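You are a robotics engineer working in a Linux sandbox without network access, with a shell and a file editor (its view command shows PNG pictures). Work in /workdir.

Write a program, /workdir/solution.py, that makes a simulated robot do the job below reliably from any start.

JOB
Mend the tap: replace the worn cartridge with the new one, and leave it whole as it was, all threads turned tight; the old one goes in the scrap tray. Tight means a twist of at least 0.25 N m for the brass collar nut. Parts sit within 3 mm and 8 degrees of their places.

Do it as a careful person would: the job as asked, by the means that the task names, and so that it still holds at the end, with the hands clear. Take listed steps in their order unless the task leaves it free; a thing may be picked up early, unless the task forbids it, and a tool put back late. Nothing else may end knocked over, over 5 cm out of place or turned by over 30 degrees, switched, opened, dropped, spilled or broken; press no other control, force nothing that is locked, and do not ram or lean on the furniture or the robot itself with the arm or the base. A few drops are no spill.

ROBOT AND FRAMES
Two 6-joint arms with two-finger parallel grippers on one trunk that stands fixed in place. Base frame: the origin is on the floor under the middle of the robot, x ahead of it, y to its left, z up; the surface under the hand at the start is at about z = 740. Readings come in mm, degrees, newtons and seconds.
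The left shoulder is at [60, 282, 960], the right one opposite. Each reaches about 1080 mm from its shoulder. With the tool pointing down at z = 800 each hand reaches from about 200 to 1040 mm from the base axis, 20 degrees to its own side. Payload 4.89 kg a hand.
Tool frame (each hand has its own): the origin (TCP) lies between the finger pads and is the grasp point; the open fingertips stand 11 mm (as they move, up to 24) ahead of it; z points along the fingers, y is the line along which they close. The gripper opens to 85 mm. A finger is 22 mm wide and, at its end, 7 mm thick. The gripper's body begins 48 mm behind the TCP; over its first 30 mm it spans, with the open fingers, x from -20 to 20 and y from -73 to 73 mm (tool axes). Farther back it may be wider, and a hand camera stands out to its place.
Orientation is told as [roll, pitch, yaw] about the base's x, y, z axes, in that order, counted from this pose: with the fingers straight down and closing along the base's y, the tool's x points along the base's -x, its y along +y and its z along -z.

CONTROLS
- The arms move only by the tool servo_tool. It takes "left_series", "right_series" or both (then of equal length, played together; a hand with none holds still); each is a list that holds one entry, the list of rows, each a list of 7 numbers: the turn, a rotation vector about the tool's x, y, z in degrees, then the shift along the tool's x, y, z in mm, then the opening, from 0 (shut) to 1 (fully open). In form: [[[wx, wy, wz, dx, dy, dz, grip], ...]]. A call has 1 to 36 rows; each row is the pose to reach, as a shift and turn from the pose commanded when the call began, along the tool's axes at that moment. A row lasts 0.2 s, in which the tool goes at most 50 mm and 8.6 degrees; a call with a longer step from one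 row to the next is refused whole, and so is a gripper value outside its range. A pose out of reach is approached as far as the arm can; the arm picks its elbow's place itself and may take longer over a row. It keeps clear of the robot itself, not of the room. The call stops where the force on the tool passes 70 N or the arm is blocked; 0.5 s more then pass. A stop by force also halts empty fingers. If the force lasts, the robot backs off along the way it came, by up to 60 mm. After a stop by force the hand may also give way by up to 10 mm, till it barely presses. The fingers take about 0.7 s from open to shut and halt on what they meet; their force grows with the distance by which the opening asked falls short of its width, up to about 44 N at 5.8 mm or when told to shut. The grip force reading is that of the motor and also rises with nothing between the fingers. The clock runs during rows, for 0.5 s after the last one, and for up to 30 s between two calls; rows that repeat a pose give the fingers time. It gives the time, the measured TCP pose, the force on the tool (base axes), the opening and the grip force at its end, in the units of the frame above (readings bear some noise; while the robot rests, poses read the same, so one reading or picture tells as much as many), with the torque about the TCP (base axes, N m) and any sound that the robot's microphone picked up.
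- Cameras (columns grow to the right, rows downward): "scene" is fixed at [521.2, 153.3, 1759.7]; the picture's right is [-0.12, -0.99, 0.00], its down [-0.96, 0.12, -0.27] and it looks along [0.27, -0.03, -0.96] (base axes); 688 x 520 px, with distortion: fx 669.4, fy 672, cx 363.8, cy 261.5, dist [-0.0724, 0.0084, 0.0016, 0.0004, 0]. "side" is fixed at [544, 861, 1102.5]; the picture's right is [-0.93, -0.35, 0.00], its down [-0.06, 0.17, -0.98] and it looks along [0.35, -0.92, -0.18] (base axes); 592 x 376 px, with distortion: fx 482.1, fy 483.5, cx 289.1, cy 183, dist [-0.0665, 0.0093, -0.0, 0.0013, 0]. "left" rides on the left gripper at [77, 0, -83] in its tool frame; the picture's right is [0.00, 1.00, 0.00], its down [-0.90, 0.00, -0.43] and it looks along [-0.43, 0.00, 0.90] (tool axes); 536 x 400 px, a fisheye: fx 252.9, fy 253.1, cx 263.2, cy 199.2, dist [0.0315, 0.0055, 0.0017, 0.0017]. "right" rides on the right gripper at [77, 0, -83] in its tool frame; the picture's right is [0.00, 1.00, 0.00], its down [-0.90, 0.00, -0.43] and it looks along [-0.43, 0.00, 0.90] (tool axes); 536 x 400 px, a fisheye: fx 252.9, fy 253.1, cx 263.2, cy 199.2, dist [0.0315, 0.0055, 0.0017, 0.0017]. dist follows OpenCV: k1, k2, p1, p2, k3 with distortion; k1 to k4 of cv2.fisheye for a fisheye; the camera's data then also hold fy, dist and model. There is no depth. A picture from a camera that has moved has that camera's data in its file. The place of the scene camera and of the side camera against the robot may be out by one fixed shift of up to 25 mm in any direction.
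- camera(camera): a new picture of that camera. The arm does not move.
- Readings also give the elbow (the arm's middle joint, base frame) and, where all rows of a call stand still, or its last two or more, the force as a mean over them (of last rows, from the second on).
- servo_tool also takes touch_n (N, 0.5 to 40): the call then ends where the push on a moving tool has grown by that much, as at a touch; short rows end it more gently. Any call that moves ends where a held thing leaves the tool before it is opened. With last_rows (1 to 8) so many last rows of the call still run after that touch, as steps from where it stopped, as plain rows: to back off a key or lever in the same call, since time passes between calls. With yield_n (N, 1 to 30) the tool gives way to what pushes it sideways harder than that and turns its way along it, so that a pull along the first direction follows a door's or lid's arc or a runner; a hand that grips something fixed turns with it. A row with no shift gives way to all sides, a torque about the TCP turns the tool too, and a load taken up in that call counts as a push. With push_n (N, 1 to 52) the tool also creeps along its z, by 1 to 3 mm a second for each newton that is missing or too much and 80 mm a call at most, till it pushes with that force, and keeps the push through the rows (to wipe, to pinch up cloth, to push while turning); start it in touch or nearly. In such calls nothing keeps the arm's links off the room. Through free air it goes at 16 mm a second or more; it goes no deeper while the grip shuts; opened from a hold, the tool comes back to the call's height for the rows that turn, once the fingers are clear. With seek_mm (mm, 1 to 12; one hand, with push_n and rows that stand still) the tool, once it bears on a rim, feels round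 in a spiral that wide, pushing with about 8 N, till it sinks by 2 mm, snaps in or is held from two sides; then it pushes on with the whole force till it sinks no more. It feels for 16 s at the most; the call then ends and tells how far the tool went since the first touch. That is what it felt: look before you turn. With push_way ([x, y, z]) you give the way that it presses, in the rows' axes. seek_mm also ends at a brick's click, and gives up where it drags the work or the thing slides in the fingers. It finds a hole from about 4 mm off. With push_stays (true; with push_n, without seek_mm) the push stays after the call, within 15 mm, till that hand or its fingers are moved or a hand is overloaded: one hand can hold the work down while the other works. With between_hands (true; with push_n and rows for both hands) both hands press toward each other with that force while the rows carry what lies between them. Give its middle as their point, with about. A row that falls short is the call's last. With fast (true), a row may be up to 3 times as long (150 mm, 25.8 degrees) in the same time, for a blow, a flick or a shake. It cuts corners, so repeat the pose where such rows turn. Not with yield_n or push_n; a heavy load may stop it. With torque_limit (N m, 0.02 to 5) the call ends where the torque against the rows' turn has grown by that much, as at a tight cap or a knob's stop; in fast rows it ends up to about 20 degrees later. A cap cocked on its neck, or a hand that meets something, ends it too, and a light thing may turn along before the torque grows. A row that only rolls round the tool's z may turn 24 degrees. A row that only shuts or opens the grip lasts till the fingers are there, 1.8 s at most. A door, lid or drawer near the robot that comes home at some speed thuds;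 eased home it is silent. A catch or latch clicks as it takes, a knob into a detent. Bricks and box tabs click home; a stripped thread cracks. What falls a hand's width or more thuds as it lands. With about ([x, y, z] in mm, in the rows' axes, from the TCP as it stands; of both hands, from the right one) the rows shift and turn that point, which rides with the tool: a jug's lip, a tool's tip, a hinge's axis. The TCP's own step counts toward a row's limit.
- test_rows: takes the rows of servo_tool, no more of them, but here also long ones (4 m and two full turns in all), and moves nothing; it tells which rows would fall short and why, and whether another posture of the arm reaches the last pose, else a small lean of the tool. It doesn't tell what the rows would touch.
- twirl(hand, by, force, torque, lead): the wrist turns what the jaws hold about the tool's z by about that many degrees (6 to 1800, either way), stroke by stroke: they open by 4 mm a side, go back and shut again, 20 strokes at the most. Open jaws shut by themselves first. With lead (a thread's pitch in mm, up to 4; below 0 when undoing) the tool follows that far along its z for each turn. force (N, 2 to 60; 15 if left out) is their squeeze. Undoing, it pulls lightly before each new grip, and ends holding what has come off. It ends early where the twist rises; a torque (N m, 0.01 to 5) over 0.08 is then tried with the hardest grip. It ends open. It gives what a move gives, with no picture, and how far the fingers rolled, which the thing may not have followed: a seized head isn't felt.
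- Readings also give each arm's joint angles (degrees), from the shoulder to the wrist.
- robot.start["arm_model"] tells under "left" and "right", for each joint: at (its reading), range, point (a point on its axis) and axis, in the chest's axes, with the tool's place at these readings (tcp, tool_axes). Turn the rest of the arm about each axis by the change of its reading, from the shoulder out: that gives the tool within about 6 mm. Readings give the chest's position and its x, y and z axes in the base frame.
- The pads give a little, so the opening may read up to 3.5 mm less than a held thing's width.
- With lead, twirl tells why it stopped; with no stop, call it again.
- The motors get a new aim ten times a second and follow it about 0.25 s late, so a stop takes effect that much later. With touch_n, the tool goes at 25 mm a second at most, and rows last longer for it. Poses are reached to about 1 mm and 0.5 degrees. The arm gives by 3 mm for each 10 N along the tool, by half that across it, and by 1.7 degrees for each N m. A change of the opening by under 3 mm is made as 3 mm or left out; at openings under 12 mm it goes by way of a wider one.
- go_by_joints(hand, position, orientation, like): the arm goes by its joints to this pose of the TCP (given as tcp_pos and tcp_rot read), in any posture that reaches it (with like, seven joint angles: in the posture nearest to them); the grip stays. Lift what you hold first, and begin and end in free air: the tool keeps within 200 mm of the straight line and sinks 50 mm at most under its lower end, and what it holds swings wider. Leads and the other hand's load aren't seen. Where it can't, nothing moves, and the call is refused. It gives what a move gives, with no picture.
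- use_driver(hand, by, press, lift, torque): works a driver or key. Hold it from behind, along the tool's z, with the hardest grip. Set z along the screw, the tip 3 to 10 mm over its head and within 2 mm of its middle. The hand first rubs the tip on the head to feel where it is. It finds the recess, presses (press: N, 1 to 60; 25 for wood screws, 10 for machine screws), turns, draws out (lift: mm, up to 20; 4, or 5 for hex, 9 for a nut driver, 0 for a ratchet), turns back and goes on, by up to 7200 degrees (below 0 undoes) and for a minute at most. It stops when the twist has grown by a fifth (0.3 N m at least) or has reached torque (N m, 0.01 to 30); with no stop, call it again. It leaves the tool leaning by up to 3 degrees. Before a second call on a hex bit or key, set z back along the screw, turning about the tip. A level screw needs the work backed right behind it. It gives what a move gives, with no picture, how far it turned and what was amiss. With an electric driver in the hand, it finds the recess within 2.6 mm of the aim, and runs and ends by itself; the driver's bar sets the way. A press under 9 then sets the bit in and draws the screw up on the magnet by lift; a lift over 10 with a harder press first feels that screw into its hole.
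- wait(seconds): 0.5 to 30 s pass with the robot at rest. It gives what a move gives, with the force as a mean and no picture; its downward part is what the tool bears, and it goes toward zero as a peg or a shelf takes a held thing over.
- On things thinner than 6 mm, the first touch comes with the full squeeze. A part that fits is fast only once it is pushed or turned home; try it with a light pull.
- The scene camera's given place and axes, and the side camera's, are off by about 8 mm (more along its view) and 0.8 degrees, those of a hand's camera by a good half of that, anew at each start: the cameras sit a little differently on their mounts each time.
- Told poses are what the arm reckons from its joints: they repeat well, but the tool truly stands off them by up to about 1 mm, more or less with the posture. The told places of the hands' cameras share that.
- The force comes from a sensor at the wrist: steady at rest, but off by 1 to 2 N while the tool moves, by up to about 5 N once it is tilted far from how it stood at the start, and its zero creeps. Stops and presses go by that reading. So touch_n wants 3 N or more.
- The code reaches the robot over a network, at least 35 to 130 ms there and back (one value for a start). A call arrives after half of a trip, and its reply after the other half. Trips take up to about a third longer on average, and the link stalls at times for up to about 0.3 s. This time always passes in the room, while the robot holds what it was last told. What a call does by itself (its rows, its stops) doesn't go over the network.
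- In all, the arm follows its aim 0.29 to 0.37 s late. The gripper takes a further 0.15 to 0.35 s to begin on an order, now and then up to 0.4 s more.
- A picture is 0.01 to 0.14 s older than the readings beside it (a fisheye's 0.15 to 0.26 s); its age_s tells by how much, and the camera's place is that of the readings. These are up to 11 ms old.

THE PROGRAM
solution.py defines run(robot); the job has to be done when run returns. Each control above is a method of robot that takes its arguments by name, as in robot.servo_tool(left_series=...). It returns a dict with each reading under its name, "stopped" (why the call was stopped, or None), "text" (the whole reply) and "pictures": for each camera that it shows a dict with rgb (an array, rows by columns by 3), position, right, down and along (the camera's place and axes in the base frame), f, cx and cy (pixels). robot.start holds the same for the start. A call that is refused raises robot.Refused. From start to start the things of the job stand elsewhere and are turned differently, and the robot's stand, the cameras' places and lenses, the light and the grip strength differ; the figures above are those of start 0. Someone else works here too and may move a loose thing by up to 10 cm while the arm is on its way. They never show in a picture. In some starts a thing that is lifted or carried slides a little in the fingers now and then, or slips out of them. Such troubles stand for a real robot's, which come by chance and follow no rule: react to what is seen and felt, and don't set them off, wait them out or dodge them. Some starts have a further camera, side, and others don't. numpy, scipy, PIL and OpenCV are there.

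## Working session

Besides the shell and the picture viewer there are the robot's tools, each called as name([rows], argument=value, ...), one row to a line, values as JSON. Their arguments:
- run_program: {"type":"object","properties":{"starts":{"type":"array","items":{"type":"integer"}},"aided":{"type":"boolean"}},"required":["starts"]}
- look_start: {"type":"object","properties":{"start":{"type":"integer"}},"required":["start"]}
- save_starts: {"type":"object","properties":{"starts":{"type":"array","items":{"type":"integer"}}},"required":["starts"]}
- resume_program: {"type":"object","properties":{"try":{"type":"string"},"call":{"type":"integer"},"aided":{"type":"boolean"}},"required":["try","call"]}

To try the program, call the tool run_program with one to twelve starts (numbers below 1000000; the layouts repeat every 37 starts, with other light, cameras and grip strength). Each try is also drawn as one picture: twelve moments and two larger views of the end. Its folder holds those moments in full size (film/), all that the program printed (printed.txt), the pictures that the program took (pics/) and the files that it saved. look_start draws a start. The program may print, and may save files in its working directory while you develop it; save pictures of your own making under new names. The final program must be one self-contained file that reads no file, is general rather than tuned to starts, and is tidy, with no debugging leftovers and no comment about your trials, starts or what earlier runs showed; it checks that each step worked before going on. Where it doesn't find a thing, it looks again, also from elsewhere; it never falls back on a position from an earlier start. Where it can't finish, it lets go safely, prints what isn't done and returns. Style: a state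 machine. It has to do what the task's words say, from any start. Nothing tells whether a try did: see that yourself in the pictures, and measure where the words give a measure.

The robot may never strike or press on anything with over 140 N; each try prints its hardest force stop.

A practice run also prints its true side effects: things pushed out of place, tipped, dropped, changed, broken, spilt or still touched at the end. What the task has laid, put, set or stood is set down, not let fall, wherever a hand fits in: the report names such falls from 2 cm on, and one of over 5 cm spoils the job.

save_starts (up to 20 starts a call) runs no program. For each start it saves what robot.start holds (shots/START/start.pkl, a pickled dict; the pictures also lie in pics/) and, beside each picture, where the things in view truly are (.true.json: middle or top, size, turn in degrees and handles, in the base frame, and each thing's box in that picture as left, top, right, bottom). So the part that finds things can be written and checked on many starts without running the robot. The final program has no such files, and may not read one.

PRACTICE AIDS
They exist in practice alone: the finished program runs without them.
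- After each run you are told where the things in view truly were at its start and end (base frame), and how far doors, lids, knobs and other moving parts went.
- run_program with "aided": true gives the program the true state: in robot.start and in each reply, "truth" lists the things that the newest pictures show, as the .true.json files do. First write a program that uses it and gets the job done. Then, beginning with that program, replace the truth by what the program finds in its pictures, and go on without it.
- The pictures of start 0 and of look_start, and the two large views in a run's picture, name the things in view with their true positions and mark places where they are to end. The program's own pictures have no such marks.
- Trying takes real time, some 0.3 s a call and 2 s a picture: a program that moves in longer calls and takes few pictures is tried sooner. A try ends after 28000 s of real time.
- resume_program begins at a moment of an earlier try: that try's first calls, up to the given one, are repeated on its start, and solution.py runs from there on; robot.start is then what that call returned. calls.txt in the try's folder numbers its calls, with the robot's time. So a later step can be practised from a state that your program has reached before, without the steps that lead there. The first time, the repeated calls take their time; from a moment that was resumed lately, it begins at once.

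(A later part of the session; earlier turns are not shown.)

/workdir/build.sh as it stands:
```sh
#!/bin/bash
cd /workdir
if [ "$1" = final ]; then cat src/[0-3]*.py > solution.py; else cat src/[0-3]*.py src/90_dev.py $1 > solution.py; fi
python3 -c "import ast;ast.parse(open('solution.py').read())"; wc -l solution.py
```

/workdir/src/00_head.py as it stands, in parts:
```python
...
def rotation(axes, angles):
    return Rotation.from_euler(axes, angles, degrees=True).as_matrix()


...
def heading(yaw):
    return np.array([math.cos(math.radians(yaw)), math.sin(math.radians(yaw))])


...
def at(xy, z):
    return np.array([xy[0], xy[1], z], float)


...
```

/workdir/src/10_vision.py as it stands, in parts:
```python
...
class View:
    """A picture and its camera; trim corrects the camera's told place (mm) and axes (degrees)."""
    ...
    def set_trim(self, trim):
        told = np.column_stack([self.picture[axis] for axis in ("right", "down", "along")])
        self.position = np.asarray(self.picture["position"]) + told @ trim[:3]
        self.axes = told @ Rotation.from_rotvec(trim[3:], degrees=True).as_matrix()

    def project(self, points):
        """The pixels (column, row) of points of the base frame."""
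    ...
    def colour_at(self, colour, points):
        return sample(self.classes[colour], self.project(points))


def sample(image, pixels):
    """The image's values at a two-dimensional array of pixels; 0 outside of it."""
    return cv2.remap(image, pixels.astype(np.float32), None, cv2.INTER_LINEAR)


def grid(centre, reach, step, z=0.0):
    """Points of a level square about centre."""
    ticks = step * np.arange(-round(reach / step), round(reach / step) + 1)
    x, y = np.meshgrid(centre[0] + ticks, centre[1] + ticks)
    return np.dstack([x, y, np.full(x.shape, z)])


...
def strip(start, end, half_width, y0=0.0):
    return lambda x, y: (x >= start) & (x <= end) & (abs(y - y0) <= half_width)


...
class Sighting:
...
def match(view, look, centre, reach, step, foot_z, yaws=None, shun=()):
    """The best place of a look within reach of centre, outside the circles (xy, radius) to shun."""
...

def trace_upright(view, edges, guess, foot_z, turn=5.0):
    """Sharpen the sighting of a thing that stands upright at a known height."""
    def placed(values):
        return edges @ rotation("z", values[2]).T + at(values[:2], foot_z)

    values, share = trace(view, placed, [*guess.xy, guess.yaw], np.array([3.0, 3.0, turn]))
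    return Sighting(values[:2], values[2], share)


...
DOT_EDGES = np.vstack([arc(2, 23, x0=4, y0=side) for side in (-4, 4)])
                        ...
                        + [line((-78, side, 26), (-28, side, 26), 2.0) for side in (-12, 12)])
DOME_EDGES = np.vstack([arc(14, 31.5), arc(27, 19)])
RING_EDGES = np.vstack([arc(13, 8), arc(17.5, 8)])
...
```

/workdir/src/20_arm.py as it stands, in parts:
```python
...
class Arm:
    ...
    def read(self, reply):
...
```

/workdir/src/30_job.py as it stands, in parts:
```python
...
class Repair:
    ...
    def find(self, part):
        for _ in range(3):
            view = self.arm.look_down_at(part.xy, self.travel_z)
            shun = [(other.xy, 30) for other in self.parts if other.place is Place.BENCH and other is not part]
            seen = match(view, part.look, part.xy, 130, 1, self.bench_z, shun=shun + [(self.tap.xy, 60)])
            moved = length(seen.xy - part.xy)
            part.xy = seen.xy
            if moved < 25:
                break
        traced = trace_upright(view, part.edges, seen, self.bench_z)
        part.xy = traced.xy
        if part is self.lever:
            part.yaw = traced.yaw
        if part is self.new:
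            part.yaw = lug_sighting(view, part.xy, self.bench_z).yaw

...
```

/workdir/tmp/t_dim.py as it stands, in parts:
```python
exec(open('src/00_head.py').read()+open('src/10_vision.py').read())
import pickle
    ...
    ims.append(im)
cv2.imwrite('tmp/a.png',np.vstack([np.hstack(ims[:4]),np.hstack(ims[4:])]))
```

```bash
cd /workdir && cat > tmp/slides.py <<'E'
import sys,re
for d in sys.argv[1:]:
    prev=None; st=''
    for l in open(d+'/log.txt'):
        if l.startswith('=='): st=l.strip()
        m=re.match(r'\s*(\d+) t(\d+) (\w) (\S+).*?\[\s*([-\d.]+)\s+([-\d.]+)\s+([-\d.]+)\s*\].* w ([\d.]+) \| part x([-\d.]+) y([-\d.]+) h([-\d.]+) yaw([-\d]+) tilt(\d+) foot(-?\d+)(.*)',l)
        if not m: continue
        w,x,y,h,yaw,tilt,foot=map(float,m.groups()[7:14]); who=m.group(4)
        if 'open_to<grip' in who: prev=(x,y,h,yaw,tilt,foot,w); continue
        if 'open_to' in who or 'twirl' in who: prev=None
        if prev is None: continue
        cur=(x,y,h,yaw,tilt,foot,w)
        if abs(x-prev[0])>1.6 or abs(h-prev[2])>1.6 or abs((yaw-prev[3]+180)%360-180)>2 or abs(tilt-prev[4])>2:
            print(d[5:],st,m.group(1),who,prev,'->',cur,m.group(15)[:70])
        prev=cur if w>5 else None
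E
python3 tmp/slides.py runs/013_start{0,3,1,12}; awk '/== SCRAP/{f=1} /== PICK_UP new/{f=0} f' runs/013_start1/log.txt | grep "==\|match"| cut -c1-200;  awk '/== PICK_UP lever/{f=1} f' runs/013_start3/log.txt | grep -v "look\|settle\|PIC\|travel<\| fit  " | sed 's/np.float64//g; s/array//g' | cut -c1-180 | head -60
```

```text
013_start0 == LAY_DOWN dome cover 51 travel<lay_down (0.1, -0.3, 23.2, 0.0, 0.0, 903.0, 53.9) -> (-54.5, -120.7, 190.2, 136.0, 25.0, 736.0, 0.0)  stopped in row 5 (left hand): the held thing left the tool {'heard': 
013_start0 == LAY_DOWN dome cover 69 travel<lay_down (-0.4, -0.7, 23.5, 180.0, 0.0, 755.0, 53.9) -> (9.4, -7.7, 186.4, 180.0, 0.0, 740.0, 1.7)  stopped in row 4 (left hand): the held thing left the tool 
013_start0 == SCRAP worn cartridge 148 travel<scrap (-0.9, -0.6, 62.8, 0.0, 0.0, 863.0, 24.9) -> (3.6, -1.0, 65.0, -0.0, 8.0, 861.0, 24.9)   
013_start0 == FIT new cartridge 174 travel<fit (1.0, 0.2, 62.8, -8.0, 0.0, 863.0, 24.9) -> (74.0, -41.3, 193.1, -13.0, 90.0, 733.0, 0.0)  stopped in row 11 (left hand): the held thing left the tool {'heard':
013_start3 == LAY_DOWN dome cover 51 travel<lay_down (0.2, 0.7, 23.9, 0.0, 0.0, 902.0, 54.0) -> (0.2, 0.8, 16.5, 0.0, 0.0, 909.0, 54.0)   
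013_start3 == SCRAP worn cartridge 114 travel<scrap (0.1, 0.2, 63.1, 0.0, 0.0, 863.0, 24.9) -> (2.0, 0.5, 64.4, 0.0, 4.0, 861.0, 24.9)   
013_start3 == LAY_DOWN lever 299 travel<lay_down (-1.4, -0.1, 25.9, -18.0, 1.0, 900.0, 45.6) -> (-1.9, -0.5, 29.5, -21.0, 3.0, 896.0, 45.1)   
013_start3 == FIT lever 373 feel_down<fit (0.5, 0.1, 25.9, -5.0, 0.0, 865.0, 44.8) -> (0.0, 0.4, 23.0, -1.0, 0.0, 862.0, 44.0)   
013_start12 == SCRAP worn cartridge 116 travel<scrap (0.1, -0.2, 62.7, 1.0, 0.0, 863.0, 24.9) -> (3.6, 0.9, 64.6, 1.0, 6.0, 861.0, 24.9)   
== SCRAP worn cartridge
      match ['TRAY_LOOK'] Sighting(xy=array([607.22, -47.78]), yaw=np.float64(127.5), score=0.5870372116196354)
      match ['TRAY_LOOK'] Sighting(xy=array([598.22, -29.78]), yaw=np.float64(37.5), score=0.8338173334936498)
== SCRAP worn cartridge
      match ['TRAY_LOOK'] Sighting(xy=array([607.22, -47.78]), yaw=np.float64(127.5), score=0.5793075066669298)
      match ['TRAY_LOOK'] Sighting(xy=array([607.22, -41.78]), yaw=np.float64(127.5), score=0.836033396701768)
== CHECK_SCRAP worn cartridge
      match ['TRAY_LOOK'] Sighting(xy=array([610.22, -44.78]), yaw=np.float64(127.5), score=0.8504150078729441)
      match ['LEVER_LOOK'] Sighting(xy=([555.3, 173.9]), yaw=(15.0), score=0.9650646154426952)
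      trace_upright ['LEVER_EDGES'] Sighting(xy=([556.31, 175.71]), yaw=(17.119780511496863), score=0.5182926829268293)
      choose_grip ((17.119780511496856), 66.0)
264 t598 l pick_up  [556.3 176.1 796.5] [-0.2  0.1 16.8] F [0 0 0] Tz 0.01 w 66.4 | part x-0.7 y0.6 h56.5 yaw-18 tilt0 foot740  
      match ['LEVER_LOOK'] Sighting(xy=([555.31, 175.71]), yaw=(0.0), score=0.9237550181966389)
267 t601 l feel_down<pick_up {'touch_n': 5.0} [556.6 176.1 764.9] [-0.2  0.  16.8] F [0 0 0] Tz 0.01 w 66.4 | part x-1.0 y0.7 h24.9 yaw-18 tilt0 foot740  
268 t603 l open_to<grip  [556.5 176.  765.1] [-0.1  0.  17.3] F [ 0 -1  0] Tz 0.03 w 45.6 | part x-1.1 y-0.2 h25.1 yaw-18 tilt0 foot740  
269 t604 l pick_up  [556.3 176.1 779.9] [-0.1  0.  17.2] F [ 0  0 -1] Tz 0.01 w 45.6 | part x-1.0 y-0.4 h24.9 yaw-18 tilt0 foot755  
== FIT lever
278 t615 l feel_down<fit {'touch_n': 6.0} [731.7 115.9 899.3] [-0.2 -0.5 -1.6] F [ 1 -1  0] Tz 0.02 w 45.6 | part x-1.1 y0.3 h26.3 yaw-18 tilt1 foot873 stopped in row 14 (left hand
281 t618 l feel_down<fit {'touch_n': 6.0} [732.3 115.9 899. ] [-0.1  0.  -1.6] F [0 0 0] Tz 0.01 w 45.6 | part x-1.7 y0.3 h25.0 yaw-18 tilt0 foot874 stopped in row 5 (left hand): T
284 t621 l feel_down<fit {'touch_n': 6.0} [729.3 116.4 900.7] [-0.1  0.  -1.6] F [0 0 0] Tz 0.02 w 45.6 | part x-1.7 y-0.2 h25.7 yaw-18 tilt0 foot875 stopped in row 4 (left hand): 
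287 t624 l feel_down<fit {'touch_n': 6.0} [730.5 118.2 901. ] [-0.1  0.  -1.6] F [0 0 1] Tz 0.02 w 45.6 | part x-0.9 y0.0 h26.0 yaw-18 tilt0 foot875 stopped in row 5 (left hand): T
290 t628 l feel_down<fit {'touch_n': 6.0} [731.  115.4 900. ] [-0.1  0.  -1.6] F [ 1  1 -1] Tz 0.02 w 45.6 | part x-1.4 y-0.2 h26.0 yaw-18 tilt1 foot874 stopped in row 5 (left hand
293 t631 l feel_down<fit {'touch_n': 6.0} [733.  116.3 899.9] [-0.1  0.1 -1.6] F [-2  0 -1] Tz 0.01 w 45.6 | part x-1.4 y-0.1 h25.9 yaw-18 tilt0 foot874 stopped in row 5 (left hand
296 t634 l feel_down<fit {'touch_n': 6.0} [727.3 116.  900.9] [-0.1  0.  -1.6] F [0 0 0] Tz 0.01 w 45.6 | part x-0.7 y0.2 h25.9 yaw-18 tilt1 foot875 stopped in row 4 (left hand): T
== LAY_DOWN lever
      bare_spot [545.65 116.16]
301 t640 l set_down<lay_down  [545.7 115.9 782.9] [-0.1  0.  -1.6] F [ 0 -1 -1] Tz 0.0 w 45.1 | part x-1.7 y-0.3 h28.9 yaw-21 tilt3 foot754  
302 t643 l feel_down<set_down {'touch_n': 4.0} [546.  115.7 765.6] [-0.1  0.  -1.6] F [ 0  0 -1] Tz 0.0 w 45.1 | part x-1.0 y-0.0 h27.6 yaw-21 tilt2 foot738 stopped in row 11 (left
303 t644 l open_to<set_down  [546.  115.7 765.8] [-0.1  0.  -1.6] F [0 0 0] Tz 0.01 w 64.1 | part x-1.0 y-0.0 h25.8 yaw-21 tilt0 foot740  
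304 t645 l set_down<lay_down  [545.5 116.2 800.5] [-0.1  0.  -1.6] F [0 0 0] Tz 0.01 w 64.1 | part x-0.5 y-0.5 h60.5 yaw-21 tilt0 foot740  
      match ['LEVER_LOOK'] Sighting(xy=([544. , 114.7]), yaw=(-15.0), score=0.9321627788616333)
      trace_upright ['LEVER_EDGES'] Sighting(xy=([544.79, 114.84]), yaw=(-17.538558069617256), score=0.725609756097561)
      choose_grip ((-17.538558069617267), 66.0)
311 t653 l pick_up  [544.9 114.7 796.1] [  0.1   0.1 -17.6] F [0 0 0] Tz 0.02 w 67.2 | part x-0.2 y1.0 h56.1 yaw-5 tilt0 foot740  
      match ['LEVER_LOOK'] Sighting(xy=([544.79, 114.84]), yaw=(-15.0), score=0.6686330017912141)
314 t657 l feel_down<pick_up {'touch_n': 5.0} [545.  114.3 765.7] [  0.1   0.  -17.6] F [0 0 0] Tz 0.02 w 67.2 | part x-0.4 y1.3 h25.7 yaw-5 tilt0 foot740  
315 t658 l open_to<grip  [545.4 114.4 764.7] [  0.1   0.  -17.6] F [0 0 0] Tz 0.01 w 44.8 | part x-0.5 y-0.4 h24.7 yaw-6 tilt0 foot740  
316 t660 l pick_up  [544.8 114.7 780. ] [  0.   -0.1 -17.6] F [ 0  0 -2] Tz 0.0 w 44.8 | part x-0.8 y-0.8 h25.0 yaw-6 tilt0 foot755  
== FIT lever
325 t670 l feel_down<fit {'touch_n': 6.0} [731.5 115.8 898. ] [ 0.1 -0.1 -1.8] F [0 0 0] Tz 0.04 w 44.8 | part x-0.3 y-0.2 h25.0 yaw-6 tilt0 foot873 stopped in row 15 (left hand): 
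328 t673 l feel_down<fit {'touch_n': 6.0} [731.7 115.9 897.9] [ 0.1  0.  -1.7] F [0 0 0] Tz 0.04 w 44.8 | part x-0.5 y-0.3 h24.9 yaw-6 tilt0 foot873 stopped in row 4 (left hand): T
331 t676 l feel_down<fit {'touch_n': 6.0} [729.4 115.9 900.5] [ 0.1 -0.1 -1.8] F [0 0 0] Tz 0.01 w 44.8 | part x-1.2 y0.7 h24.5 yaw-6 tilt0 foot876 stopped in row 3 (left hand): TO
334 t680 l feel_down<fit {'touch_n': 6.0} [731.3 117.2 899.3] [ 0.1  0.  -1.8] F [ 0 -2  0] Tz 0.01 w 44.8 | part x-1.1 y-0.6 h25.3 yaw-6 tilt0 foot874 stopped in row 6 (left hand)
337 t683 l feel_down<fit {'touch_n': 6.0} [730.7 115.2 898.9] [ 0.2 -0.1 -1.8] F [1 1 0] Tz 0.01 w 44.8 | part x-0.5 y0.4 h24.9 yaw-6 tilt0 foot874 stopped in row 5 (left hand): TO
340 t686 l feel_down<fit {'touch_n': 6.0} [733.2 116.3 899.7] [ 0.2  0.1 -1.8] F [-2  0 -1] Tz 0.02 w 44.8 | part x-1.0 y0.3 h24.7 yaw-6 tilt0 foot875 stopped in row 4 (left hand):
343 t689 l feel_down<fit {'touch_n': 6.0} [727.6 115.7 900.6] [ 0.1 -0.1 -1.8] F [0 0 0] Tz 0.01 w 44.8 | part x-0.3 y0.5 h25.6 yaw-5 tilt0 foot875 stopped in row 4 (left hand): TO
== LAY_DOWN lever
      bare_spot [545.65 116.16]
348 t696 l set_down<lay_down  [545.1 116.2 782.8] [ 0.1 -0.1 -1.8] F [ 0  0 -1] Tz 0.01 w 44.8 | part x-0.8 y-0.1 h24.8 yaw-5 tilt0 foot758  
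349 t699 l feel_down<set_down {'touch_n': 4.0} [546.2 116.  765. ] [ 0.1  0.  -1.8] F [1 0 0] Tz 0.01 w 44.8 | part x-0.9 y0.1 h25.0 yaw-5 tilt0 foot740 stopped in row 12 (left han
350 t700 l open_to<set_down  [546.2 116.  765. ] [ 0.1  0.  -1.8] F [0 0 0] Tz 0.01 w 63.6 | part x-0.9 y0.1 h25.0 yaw-5 tilt0 foot740  
351 t701 l set_down<lay_down  [544.7 116.4 799.5] [ 0.1 -0.1 -1.8] F [0 0 0] Tz 0.01 w 63.6 | part x0.6 y-0.2 h59.5 yaw-5 tilt0 foot740  
      match ['LEVER_LOOK'] Sighting(xy=([545.2, 115. ]), yaw=(0.0), score=0.9516260002399963)
      trace_upright ['LEVER_EDGES'] Sighting(xy=([545.27, 115.25]), yaw=(-2.1372848550752273), score=0.6890243902439024)
      choose_grip ((-2.1372848550752224), 66.0)
358 t709 l pick_up  [545.  115.6 796.6] [-0.2  0.2 -2.1] F [0 0 0] Tz 0.02 w 66.9 | part x0.2 y0.6 h56.6 yaw-5 tilt0 foot740  
      match ['LEVER_LOOK'] Sighting(xy=([546.27, 116.25]), yaw=(-15.0), score=0.8522610253779201)
361 t713 l feel_down<pick_up {'touch_n': 5.0} [545.3 115.1 764.8] [-0.2  0.1 -2.1] F [0 0 0] Tz 0.02 w 66.9 | part x-0.1 y1.1 h24.8 yaw-5 tilt0 foot740  
362 t715 l open_to<grip  [545.3 115.1 764.9] [-0.2  0.1 -2.1] F [0 0 0] Tz 0.02 w 44.8 | part x-0.1 y0.5 h24.9 yaw-6 tilt0 foot740  
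363 t716 l pick_up  [544.7 115.3 780.3] [-0.2  0.1 -2.1] F [ 0  0 -2] Tz 0.01 w 44.8 | part x0.5 y0.3 h25.3 yaw-6 tilt0 foot755  
== FIT lever
372 t727 l feel_down<fit {'touch_n': 6.0} [730.8 116.1 890.9] [-0.1 -0.1 -1.6] F [ 0  0 -3] Tz 0.04 w 44.8 | part x0.5 y0.1 h25.9 yaw-5 tilt0 foot865 stopped in row 17 (left hand):
373 t730 l feel_down<fit {'touch_n': 35} [731.4 116.  885. ] [-0.2 -0.5 -1.7] F [-3  2 20] Tz 0.02 w 44.0 | part x0.0 y0.4 h23.0 yaw-1 tilt0 foot862  
374 t732 l open_to<fit  [731.3 116.2 884.3] [-0.2 -0.5 -1.7] F [0 0 0] Tz 0.03 w 64.4 | part x-0.8 y0.1 h22.3 yaw-1 tilt0 foot862  
== CHECK_SEAT lever
378 t736 l open_to<feel_foot  [730.7 116.3 926.3] [-0.1  0.  -1.7] F [ 0  0 -1] Tz 0.02 w 20.4 | part x-0.2 y0.0 h64.3 yaw-1 tilt0 foot862  
379 t739 l feel_down<feel_foot {'touch_n': 5.0} [730.9 116.3 909.2] [-0.1  0.  -1.7] F [0 0 1] Tz 0.02 w 20.4 | part x0.6 y0.1 h47.2 yaw-1 tilt0 foot862 stopped in row 11 (left han
      feel_foot 862.6
```

```bash
cd /workdir && cat > tmp/dv.py <<'E'
import glob,pickle,re,sys,time
exec(''.join(open(f).read() for f in sorted(glob.glob('src/[0-3]*.py'))))
np.set_printoptions(suppress=True,precision=2,linewidth=200)
def load(f):
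    d=pickle.load(open(f,'rb')); d['pic']['rgb']=cv2.imdecode(d['pic']['rgb'],1); d['v']=View(d['pic'],d['trim'] if 'fisheye'==d['pic'].get('model') else np.zeros(6)); d['f']=f; return d
def ortho(v,xy,z,yaw,half,s,cls=None):
    P=grid((0,0),half,1/s)@rotation('z',yaw).T+at(xy,z)
    if cls: return cv2.cvtColor((v.colour_at(cls,P)*255).astype(np.uint8),cv2.COLOR_GRAY2BGR)
    return sample(v.picture['rgb'][...,::-1].copy(),v.project(P))
def tile(ims,cols,out='tmp/a.png',labels=None):
    ims=[np.ascontiguousarray(i) for i in ims]
    if labels:
        for i,l in zip(ims,labels): cv2.putText(i,l,(2,12),0,0.42,(0,255,255),1)
    while len(ims)%cols: ims.append(ims[0]*0)
    cv2.imwrite(out,np.vstack([np.hstack(ims[i:i+cols]) for i in range(0,len(ims),cols)]))
E
cat > tmp/x.py <<'E'
exec(open('tmp/dv.py').read())
ims=[]
for s in (1,3,12):
    fs=sorted(glob.glob(f'runs/013_start{s}/*_lever.pkl'))
    trim=load(fs[-1])['trim']
    for f in [fs[1],[f for f in fs if 'pick_up' in f][0],[f for f in fs if 'find' in f][0]]:
        d=load(f); d['v'].set_trim(trim); c,z,yaw,_=d['tr']
        t=trace_upright(d['v'],DOT_EDGES,Sighting(c,yaw),z,20); print(f,t,c,yaw)
        im=ortho(d['v'],t.xy-30*heading(yaw),z+26,yaw,65,4)[130:390].copy()
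        for x in range(-90,31,10):
            for y in (-20,-10,0,10,20): cv2.circle(im,((x+95)*4,130+y*4),1,(0,255,255),-1)
        ims.append(im)
tile(ims,3)
E
python3 tmp/x.py
```

```text
runs/013_start1/006_gauge_lever.pkl Sighting(xy=array([777.21,  50.21]), yaw=np.float64(-8.255901861902027), score=1.0) [777.19  50.62] -8.0
runs/013_start1/265_pick_up_lever.pkl Sighting(xy=array([717.94, 225.42]), yaw=np.float64(-8.648969770182271), score=0.9615384615384616) [717.19 225.62] -8.0
runs/013_start1/260_find_lever.pkl Sighting(xy=array([717.9 , 225.05]), yaw=np.float64(-7.977728191856805), score=1.0) [717.19 225.62] -8.0
runs/013_start3/006_gauge_lever.pkl Sighting(xy=array([730.7 , 116.03]), yaw=np.float64(-1.2091701168306417), score=1.0) [730.5  116.45] -1.0
runs/013_start3/266_pick_up_lever.pkl Sighting(xy=array([555.5 , 175.68]), yaw=np.float64(-1.1366297454632908), score=1.0) [555.5  176.45] -1.0
runs/013_start3/261_find_lever.pkl Sighting(xy=array([555.15, 175.52]), yaw=np.float64(-2.063099468883378), score=1.0) [555.5  176.45] -1.0
runs/013_start12/007_gauge_lever.pkl Sighting(xy=array([885.74,  82.78]), yaw=np.float64(-1.4646932312854686), score=1.0) [886.48  81.9 ] -2.0
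runs/013_start12/265_pick_up_lever.pkl Sighting(xy=array([826.33, 257.32]), yaw=np.float64(-1.9752535810825038), score=1.0) [826.48 256.9 ] -2.0
runs/013_start12/260_find_lever.pkl Sighting(xy=array([827.43, 257.52]), yaw=np.float64(-0.9829987901778005), score=1.0) [826.48 256.9 ] -2.0
```

View /workdir/tmp/a.png

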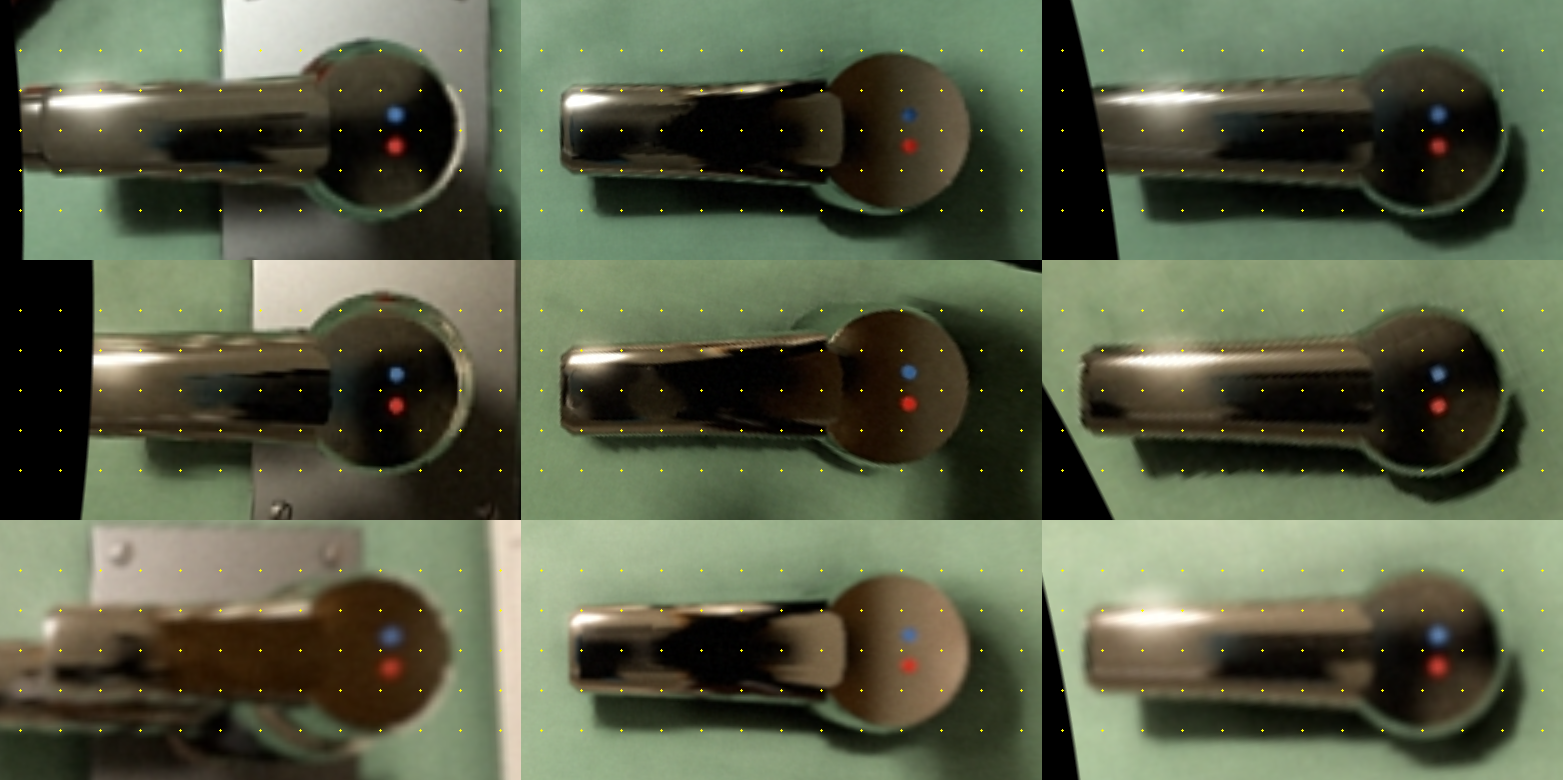

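```bash
cd /workdir && python3 - <<'E'
s=open('src/10_vision.py').read()
a=s.index('LEVER_EDGES'); b=s.index('DOME_EDGES')
s=s[:a]+s[b:]
s=s.replace('turn=5.0','turn=20.0')
open('src/10_vision.py','w').write(s)
s=open('src/30_job.py').read()
s=s.replace('LEVER_EDGES','DOT_EDGES')
s=s.replace("        traced = trace_upright(view, part.edges, seen, self.bench_z)\n","        traced = trace_upright(view, part.edges, match(view, part.look, seen.xy, 3, 0.4, self.bench_z), self.bench_z)\n")
open('src/30_job.py','w').write(s)
E
./build.sh
```

```text
914 solution.py
```

run_program(starts=[31,7,36,5,14,18,26,11,29,6,23,34], aided=true)

```text
start 31: the program ran to its end; ended at 769 s after 333 calls; force stops 0; side effects: none; picture: runs/014_start31/film.png
truly, at the start (base frame, mm): new cartridge middle [720.0, 121.0, 775.0], turned 97.0 degrees; chrome dome cover middle [837.0, 116.0, 844.0], turned -102.0 degrees; chrome tap lever middle [806.0, 123.0, 875.0], turned -102.0 degrees; scrap tray inside top [763.0, -127.0, 744.0], turned 54.0 degrees; scrap tray middle [763.0, -127.0, 751.0], turned 54.0 degrees
truly, at the end (base frame, mm): new cartridge middle [836.0, 116.0, 841.0], turned -102.0 degrees; chrome dome cover middle [837.0, 116.0, 844.0], turned -102.0 degrees; chrome tap lever middle [806.0, 123.0, 876.0], turned -102.0 degrees; worn cartridge middle [763.0, -129.0, 779.0], turned -128.0 degrees; scrap tray inside top [763.0, -127.0, 744.0], turned 54.0 degrees
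The tap is mended.
 survey gauge take_off(lever) lay_down take_off(dome) lay_down take_off(stop) lay_down take_off(collar) lay_down take_off(worn) scrap check_scrap pick_up(new) fit lay_down pick_up(new) fit check_seat pick_up(collar) fit tighten check_seat pick_up(stop) fit check_seat pick_up(dome) fit check_seat pick_up(lever) fit check_seat withdraw
real 781

start 7: the program ran to its end; ended at 777 s after 319 calls; force stops 0; side effects: none; picture: runs/014_start7/film.png
truly, at the start (base frame, mm): new cartridge middle [865.0, -118.0, 775.0], turned -168.0 degrees; chrome dome cover middle [830.0, 110.0, 844.0], turned -97.0 degrees; chrome tap lever middle [799.0, 114.0, 875.0], turned -97.0 degrees; scrap tray inside top [713.0, -222.0, 744.0], turned -106.0 degrees; scrap tray middle [713.0, -222.0, 751.0], turned -106.0 degrees
truly, at the end (base frame, mm): new cartridge middle [829.0, 110.0, 841.0], turned -99.0 degrees; chrome dome cover middle [830.0, 110.0, 844.0], turned -97.0 degrees; chrome tap lever middle [799.0, 114.0, 876.0], turned -98.0 degrees; worn cartridge middle [702.0, -213.0, 779.0], turned -134.0 degrees; scrap tray inside top [713.0, -222.0, 744.0], turned -106.0 degrees
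The tap is mended.
 survey gauge take_off(lever) lay_down take_off(dome) lay_down take_off(stop) lay_down take_off(collar) lay_down take_off(worn) scrap check_scrap pick_up(new) lay_down pick_up(new) fit check_seat pick_up(collar) fit tighten check_seat pick_up(stop) fit check_seat pick_up(dome) fit check_seat pick_up(lever) fit check_seat withdraw
real 786

start 36: the program ran to its end; ended at 715 s after 318 calls; force stops 0; side effects: none; picture: runs/014_start36/film.png
truly, at the start (base frame, mm): new cartridge middle [632.0, -31.0, 775.0], turned 52.0 degrees; chrome dome cover middle [860.0, 71.0, 844.0], turned -98.0 degrees; chrome tap lever middle [829.0, 75.0, 875.0], turned -98.0 degrees; scrap tray inside top [871.0, -284.0, 744.0], turned -97.0 degrees
truly, at the end (base frame, mm): new cartridge middle [859.0, 71.0, 841.0], turned -97.0 degrees; chrome dome cover middle [860.0, 71.0, 844.0], turned -98.0 degrees; chrome tap lever middle [829.0, 76.0, 875.0], turned -99.0 degrees; worn cartridge middle [871.0, -285.0, 779.0], turned -81.0 degrees; scrap tray inside top [871.0, -284.0, 744.0], turned -97.0 degrees
The tap is mended.
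 survey gauge take_off(lever) lay_down take_off(dome) lay_down take_off(stop) lay_down take_off(collar) lay_down take_off(worn) lay_down pick_up(worn) scrap check_scrap pick_up(new) fit check_seat pick_up(collar) fit tighten check_seat pick_up(stop) fit check_seat pick_up(dome) fit check_seat pick_up(lever) fit check_seat withdraw
real 738

start 5: the program ran to its end; ended at 937 s after 308 calls; force stops 0; side effects: none; picture: runs/014_start5/film.png
truly, at the start (base frame, mm): new cartridge middle [904.0, 245.0, 775.0], turned -138.0 degrees; chrome dome cover middle [800.0, 219.0, 844.0], turned -77.0 degrees; chrome tap lever middle [769.0, 213.0, 875.0], turned -77.0 degrees; scrap tray inside top [788.0, -39.0, 744.0], turned 132.0 degrees
truly, at the end (base frame, mm): new cartridge middle [799.0, 219.0, 841.0], turned -76.0 degrees; chrome dome cover middle [800.0, 219.0, 844.0], turned -77.0 degrees; chrome tap lever middle [769.0, 213.0, 875.0], turned -79.0 degrees; worn cartridge middle [786.0, -41.0, 779.0], turned -123.0 degrees; scrap tray inside top [788.0, -39.0, 744.0], turned 132.0 degrees
The tap is mended.
 survey gauge take_off(lever) lay_down take_off(dome) lay_down take_off(stop) lay_down take_off(collar) take_off(collar) take_off(collar) lay_down take_off(worn) scrap check_scrap pick_up(new) fit check_seat pick_up(collar) fit tighten check_seat pick_up(stop) fit check_seat pick_up(dome) fit check_seat pick_up(lever) fit check_seat withdraw
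real 925

start 14: the program ran to its end; ended at 649 s after 285 calls; force stops 0; side effects: none; picture: runs/014_start14/film.png
truly, at the start (base frame, mm): new cartridge middle [889.0, -335.0, 775.0], turned -114.0 degrees; chrome dome cover middle [877.0, -142.0, 844.0], turned -104.0 degrees; chrome tap lever middle [847.0, -134.0, 875.0], turned -104.0 degrees; scrap tray inside top [705.0, -223.0, 744.0], turned 110.0 degrees
truly, at the end (base frame, mm): new cartridge middle [876.0, -141.0, 841.0], turned -105.0 degrees; chrome dome cover middle [877.0, -142.0, 844.0], turned -104.0 degrees; chrome tap lever middle [847.0, -134.0, 875.0], turned -104.0 degrees; worn cartridge middle [704.0, -226.0, 779.0], turned -73.0 degrees; scrap tray inside top [705.0, -223.0, 744.0], turned 110.0 degrees
The tap is mended.
 survey gauge take_off(lever) lay_down take_off(dome) lay_down take_off(stop) lay_down take_off(collar) lay_down take_off(worn) scrap check_scrap pick_up(new) fit check_seat pick_up(collar) fit tighten check_seat pick_up(stop) fit check_seat pick_up(dome) fit check_seat pick_up(lever) fit check_seat withdraw
real 700

start 18: the program ran to its end; ended at 737 s after 330 calls; force stops 0; side effects: none; picture: runs/014_start18/film.png
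truly, at the start (base frame, mm): new cartridge middle [801.0, 133.0, 775.0], turned -148.0 degrees; chrome dome cover middle [862.0, 276.0, 844.0], turned -84.0 degrees; chrome tap lever middle [831.0, 273.0, 875.0], turned -84.0 degrees; scrap tray inside top [958.0, -52.0, 744.0], turned -63.0 degrees
truly, at the end (base frame, mm): new cartridge middle [861.0, 276.0, 841.0], turned -84.0 degrees; chrome dome cover middle [862.0, 276.0, 844.0], turned -84.0 degrees; chrome tap lever middle [831.0, 273.0, 875.0], turned -84.0 degrees; worn cartridge middle [944.0, -58.0, 779.0], turned -76.0 degrees; scrap tray inside top [958.0, -52.0, 744.0], turned -63.0 degrees
The tap is mended.
 survey gauge take_off(lever) lay_down take_off(dome) lay_down take_off(stop) lay_down take_off(collar) lay_down take_off(worn) lay_down pick_up(worn) scrap check_scrap pick_up(new) fit check_seat pick_up(collar) pick_up(collar) fit tighten check_seat pick_up(stop) fit check_seat pick_up(dome) fit check_seat pick_up(lever) fit check_seat withdraw
real 756

start 26: the program ran to its end; ended at 266 s after 202 calls; force stops 0; side effects: none; picture: runs/014_start26/film.png
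truly, at the start (base frame, mm): new cartridge middle [822.0, -119.0, 775.0], turned 12.0 degrees; chrome dome cover middle [756.0, 10.0, 844.0], turned -94.0 degrees; chrome tap lever middle [725.0, 12.0, 875.0], turned -94.0 degrees; scrap tray inside top [525.0, -42.0, 744.0], turned -132.0 degrees; scrap tray middle [525.0, -42.0, 751.0], turned -132.0 degrees
truly, at the end (base frame, mm): new cartridge middle [822.0, -119.0, 775.0], turned 12.0 degrees; chrome dome cover middle [756.0, 10.0, 844.0], turned -94.0 degrees; chrome tap lever middle [714.0, 409.0, 751.0], turned 41.0 degrees; worn cartridge middle [755.0, 10.0, 841.0], turned -94.0 degrees; scrap tray inside top [525.0, -42.0, 744.0], turned -132.0 degrees
The lever slipped out of the fingers.
Cannot go on: the lever will not go on the bench.
Not done: lever to be put on the bench.
Not done: dome cover to be put on the bench.
Not done: stop ring to be put on the bench.
Not done: collar nut to be put on the bench.
Not done: worn cartridge to be put in the scrap tray.
Not done: new cartridge to be put on the tap.
Not done: collar nut to be put on the tap.
Not done: stop ring to be put on the tap.
Not done: dome cover to be put on the tap.
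Not done: lever to be put on the tap.
 survey gauge take_off(lever) lay_down recover pick_up(lever) pick_up(lever) pick_up(lever) pick_up(lever) pick_up(lever) pick_up(lever) pick_up(lever) pick_up(lever) pick_up(lever) pick_up(lever) pick_up(lever) pick_up(lever) pick_up(lever) pick_up(lever) withdraw
real 223

start 11: the program ran to its end; ended at 800 s after 255 calls; force stops 0; side effects: none; picture: runs/014_start11/film.png
truly, at the start (base frame, mm): new cartridge middle [933.0, 195.0, 775.0], turned -25.0 degrees; chrome dome cover middle [836.0, 224.0, 844.0], turned -84.0 degrees; chrome tap lever middle [805.0, 220.0, 875.0], turned -84.0 degrees; scrap tray inside top [852.0, -20.0, 744.0], turned -150.0 degrees
truly, at the end (base frame, mm): new cartridge middle [933.0, 195.0, 775.0], turned -25.0 degrees; red stop ring middle [656.0, 348.0, 744.0], turned -84.0 degrees; brass collar nut middle [836.0, 224.0, 841.0], turned -141.0 degrees; chrome dome cover middle [776.0, 399.0, 756.0], turned -84.0 degrees; chrome tap lever middle [629.0, 160.0, 754.0], turned -84.0 degrees; worn cartridge middle [834.0, 223.0, 841.0], turned -84.0 degrees; scrap tray inside top [852.0, -20.0, 744.0], turned -150.0 degrees
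Cannot go on: the collar nut will not go on the bench.
Not done: collar nut to be put on the bench.
Not done: worn cartridge to be put in the scrap tray.
Not done: new cartridge to be put on the tap.
Not done: collar nut to be put on the tap.
Not done: stop ring to be put on the tap.
Not done: dome cover to be put on the tap.
Not done: lever to be put on the tap.
 survey gauge take_off(lever) lay_down take_off(dome) lay_down take_off(stop) lay_down take_off(collar) take_off(collar) take_off(collar) take_off(collar) take_off(collar) take_off(collar) take_off(collar) take_off(collar) take_off(collar) take_off(collar) take_off(collar) take_off(collar) take_off(collar) take_off(collar) take_off(collar) take_off(collar) withdraw
real 754

start 29: the program ran to its end; ended at 744 s after 460 calls; force stops 0; side effects: none; picture: runs/014_start29/film.png
truly, at the start (base frame, mm): new cartridge middle [737.0, 122.0, 775.0], turned 147.0 degrees; chrome dome cover middle [889.0, 100.0, 844.0], turned -92.0 degrees; chrome tap lever middle [857.0, 102.0, 875.0], turned -92.0 degrees; scrap tray inside top [814.0, -112.0, 744.0], turned -75.0 degrees
truly, at the end (base frame, mm): new cartridge middle [655.0, 337.0, 775.0], turned 145.0 degrees; red stop ring middle [649.0, 215.0, 744.0], turned -92.0 degrees; brass collar nut middle [564.0, 125.0, 748.0], turned -92.0 degrees; chrome dome cover middle [654.0, 35.0, 756.0], turned -92.0 degrees; chrome tap lever middle [798.0, 276.0, 754.0], turned -92.0 degrees; worn cartridge middle [801.0, -105.0, 779.0], turned -126.0 degrees; scrap tray inside top [814.0, -112.0, 744.0], turned -75.0 degrees
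Cannot go on: the new cartridge will not go on the tap.
Not done: new cartridge to be put on the tap.
Not done: collar nut to be put on the tap.
Not done: stop ring to be put on the tap.
Not done: dome cover to be put on the tap.
Not done: lever to be put on the tap.
 survey gauge take_off(lever) lay_down take_off(dome) lay_down take_off(stop) lay_down take_off(collar) lay_down take_off(worn) scrap check_scrap pick_up(new) fit check_seat take_off(new) fit check_seat take_off(new) fit lay_down pick_up(new) fit check_seat take_off(new) fit lay_down pick_up(new) fit lay_down pick_up(new) fit check_seat take_off(new) fit lay_down withdraw
real 766

start 6: the program ran to its end; ended at 786 s after 394 calls; force stops 0; side effects: none; picture: runs/014_start6/film.png
truly, at the start (base frame, mm): new cartridge middle [615.0, 88.0, 775.0], turned 50.0 degrees; chrome dome cover middle [745.0, 48.0, 844.0], turned -94.0 degrees; chrome tap lever middle [713.0, 50.0, 875.0], turned -94.0 degrees; scrap tray inside top [786.0, -129.0, 744.0], turned -89.0 degrees; scrap tray middle [786.0, -129.0, 751.0], turned -89.0 degrees
truly, at the end (base frame, mm): new cartridge middle [744.0, 49.0, 841.0], turned -94.0 degrees; red stop ring middle [745.0, 48.0, 849.0], turned -95.0 degrees; brass collar nut middle [745.0, 48.0, 837.0], turned -103.0 degrees; chrome dome cover middle [620.0, 24.0, 756.0], turned -130.0 degrees; chrome tap lever middle [655.0, 226.0, 754.0], turned -95.0 degrees; worn cartridge middle [787.0, -129.0, 779.0], turned -127.0 degrees; scrap tray inside top [786.0, -129.0, 744.0], turned -89.0 degrees
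The dome cover slipped out of the fingers.
The dome cover slipped out of the fingers.
Cannot go on: the dome cover will not go on the tap.
Not done: dome cover to be put on the tap.
Not done: lever to be put on the tap.
 survey gauge take_off(lever) lay_down take_off(dome) lay_down recover pick_up(dome) lay_down take_off(stop) lay_down take_off(collar) lay_down take_off(worn) scrap check_scrap pick_up(new) fit check_seat pick_up(collar) fit tighten check_seat pick_up(stop) fit check_seat pick_up(dome) fit recover pick_up(dome) pick_up(dome) pick_up(dome) pick_up(dome) pick_up(dome) pick_up(dome) pick_up(dome) pick_up(dome) pick_up(dome) pick_up(dome) pick_up(dome) pick_up(dome) pick_up(dome) pick_up(dome) withdraw
real 800

start 23: the program ran to its end; ended at 1160 s after 255 calls; force stops 0; side effects: none; picture: runs/014_start23/film.png
truly, at the start (base frame, mm): new cartridge middle [828.0, 214.0, 775.0], turned -63.0 degrees; chrome dome cover middle [826.0, 337.0, 844.0], turned -80.0 degrees; chrome tap lever middle [795.0, 331.0, 875.0], turned -80.0 degrees; scrap tray inside top [967.0, 64.0, 744.0], turned -106.0 degrees
truly, at the end (base frame, mm): new cartridge middle [828.0, 214.0, 775.0], turned -63.0 degrees; red stop ring middle [645.0, 462.0, 744.0], turned -80.0 degrees; brass collar nut middle [826.0, 337.0, 841.0], turned -126.0 degrees; chrome dome cover middle [766.0, 512.0, 756.0], turned -80.0 degrees; chrome tap lever middle [620.0, 271.0, 754.0], turned -80.0 degrees; worn cartridge middle [824.0, 336.0, 841.0], turned -80.0 degrees; scrap tray inside top [967.0, 64.0, 744.0], turned -106.0 degrees
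Cannot go on: the collar nut will not go on the bench.
Not done: collar nut to be put on the bench.
Not done: worn cartridge to be put in the scrap tray.
Not done: new cartridge to be put on the tap.
Not done: collar nut to be put on the tap.
Not done: stop ring to be put on the tap.
Not done: dome cover to be put on the tap.
Not done: lever to be put on the tap.
 survey gauge take_off(lever) lay_down take_off(dome) lay_down take_off(stop) lay_down take_off(collar) take_off(collar) take_off(collar) take_off(collar) take_off(collar) take_off(collar) take_off(collar) take_off(collar) take_off(collar) take_off(collar) take_off(collar) take_off(collar) take_off(collar) take_off(collar) take_off(collar) take_off(collar) withdraw
real 1085

start 34: the program ran to its end; ended at 781 s after 381 calls; force stops 0; side effects: none; picture: runs/014_start34/film.png
truly, at the start (base frame, mm): new cartridge middle [766.0, -232.0, 775.0], turned 123.0 degrees; chrome dome cover middle [748.0, -73.0, 844.0], turned -102.0 degrees; chrome tap lever middle [717.0, -67.0, 875.0], turned -102.0 degrees; scrap tray inside top [642.0, -359.0, 744.0], turned -73.0 degrees; scrap tray middle [642.0, -359.0, 751.0], turned -73.0 degrees
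truly, at the end (base frame, mm): new cartridge middle [747.0, -73.0, 841.0], turned -96.0 degrees; chrome dome cover middle [748.0, -73.0, 844.0], turned -102.0 degrees; chrome tap lever middle [718.0, -67.0, 875.0], turned -100.0 degrees; worn cartridge middle [641.0, -362.0, 779.0], turned -84.0 degrees; scrap tray inside top [642.0, -359.0, 744.0], turned -73.0 degrees; scrap tray middle [642.0, -359.0, 751.0], turned -73.0 degrees
The tap is mended.
 survey gauge take_off(lever) lay_down take_off(dome) lay_down take_off(stop) lay_down take_off(collar) lay_down take_off(worn) scrap check_scrap pick_up(new) fit lay_down pick_up(new) fit check_seat pick_up(collar) fit tighten check_seat pick_up(stop) fit check_seat pick_up(dome) fit check_seat pick_up(lever) fit lay_down pick_up(lever) fit check_seat withdraw
real 847
```

```bash
cd /workdir; python3 tmp/slides.py runs/014_* | grep -v "travel<scrap.*24.9)  *$" | cut -c1-220
```

```text
014_start18 == PICK_UP worn cartridge 140 look (0.1, 0.1, 62.4, -0.0, 0.0, 755.0, 24.8) -> (0.1, 0.1, 68.5, -0.0, 2.0, 749.0, 24.8)   
014_start18 == SCRAP worn cartridge 146 travel<scrap (0.5, -0.7, 68.1, -1.0, 2.0, 858.0, 24.8) -> (4.6, -0.0, 70.7, -1.0, 8.0, 855.0, 24.8)   
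014_start18 == FIT stop ring 254 feel_down<fit (-0.9, -0.8, 24.3, 1.0, 0.0, 901.0, 33.6) -> (-0.4, -0.6, 22.3, -0.0, 0.0, 846.0, 33.6)   
014_start18 == PICK_UP dome cover 272 pick_up (0.2, -1.0, 24.0, -0.0, 0.0, 740.0, 54.0) -> (0.1, -1.2, 27.8, -0.0, 1.0, 751.0, 54.0)   
014_start18 == FIT dome cover 282 feel_down<fit (-0.3, -0.6, 27.7, -0.0, 1.0, 829.0, 54.0) -> (-0.6, -1.0, 24.8, -0.0, 0.0, 828.0, 54.0)   {'heard': 'snap'}
014_start18 == FIT lever 310 travel<fit (-0.3, -0.7, 25.0, -0.0, 0.0, 901.0, 44.0) -> (-0.5, -0.2, 31.0, -0.0, 4.0, 894.0, 44.0)   
014_start26 == LAY_DOWN lever 32 travel<lay_down (0.5, 0.8, 26.4, 0.0, 0.0, 899.0, 44.1) -> (-19.0, 196.2, 179.7, 143.0, 171.0, 746.0, 31.2)  stopped in row 5 (left hand): the held thing left the tool {'heard': 
014_start6 == TAKE_OFF lever 28 take_off (-0.3, -0.2, 25.6, 1.0, 0.0, 861.0, 44.0) -> (-0.1, -0.9, 31.4, -0.0, 4.0, 885.0, 44.0)   {'heard': 'pop'}
014_start6 == LAY_DOWN lever 35 feel_down<set_down (0.0, -0.7, 32.0, -0.0, 4.0, 751.0, 44.0) -> (1.6, 0.1, 37.2, -0.0, 0.0, 740.0, 44.0)  stopped in row 5 (left hand): TOUCH 
014_start6 == LAY_DOWN dome cover 53 set_down<lay_down (0.4, -0.5, 23.9, 1.0, 0.0, 902.0, 54.0) -> (12.8, -13.9, 55.6, -18.0, 0.0, 740.0, 14.8)  stopped in row 6 (left hand): the held thing left the tool 
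014_start6 == FIT dome cover 250 travel<fit (0.0, -0.5, 24.3, -18.0, 0.0, 902.0, 54.0) -> (-76.3, -6.5, 185.8, -36.0, 0.0, 740.0, 0.0)  stopped in row 4 (left hand): the held thing left the tool {'heard': 
```

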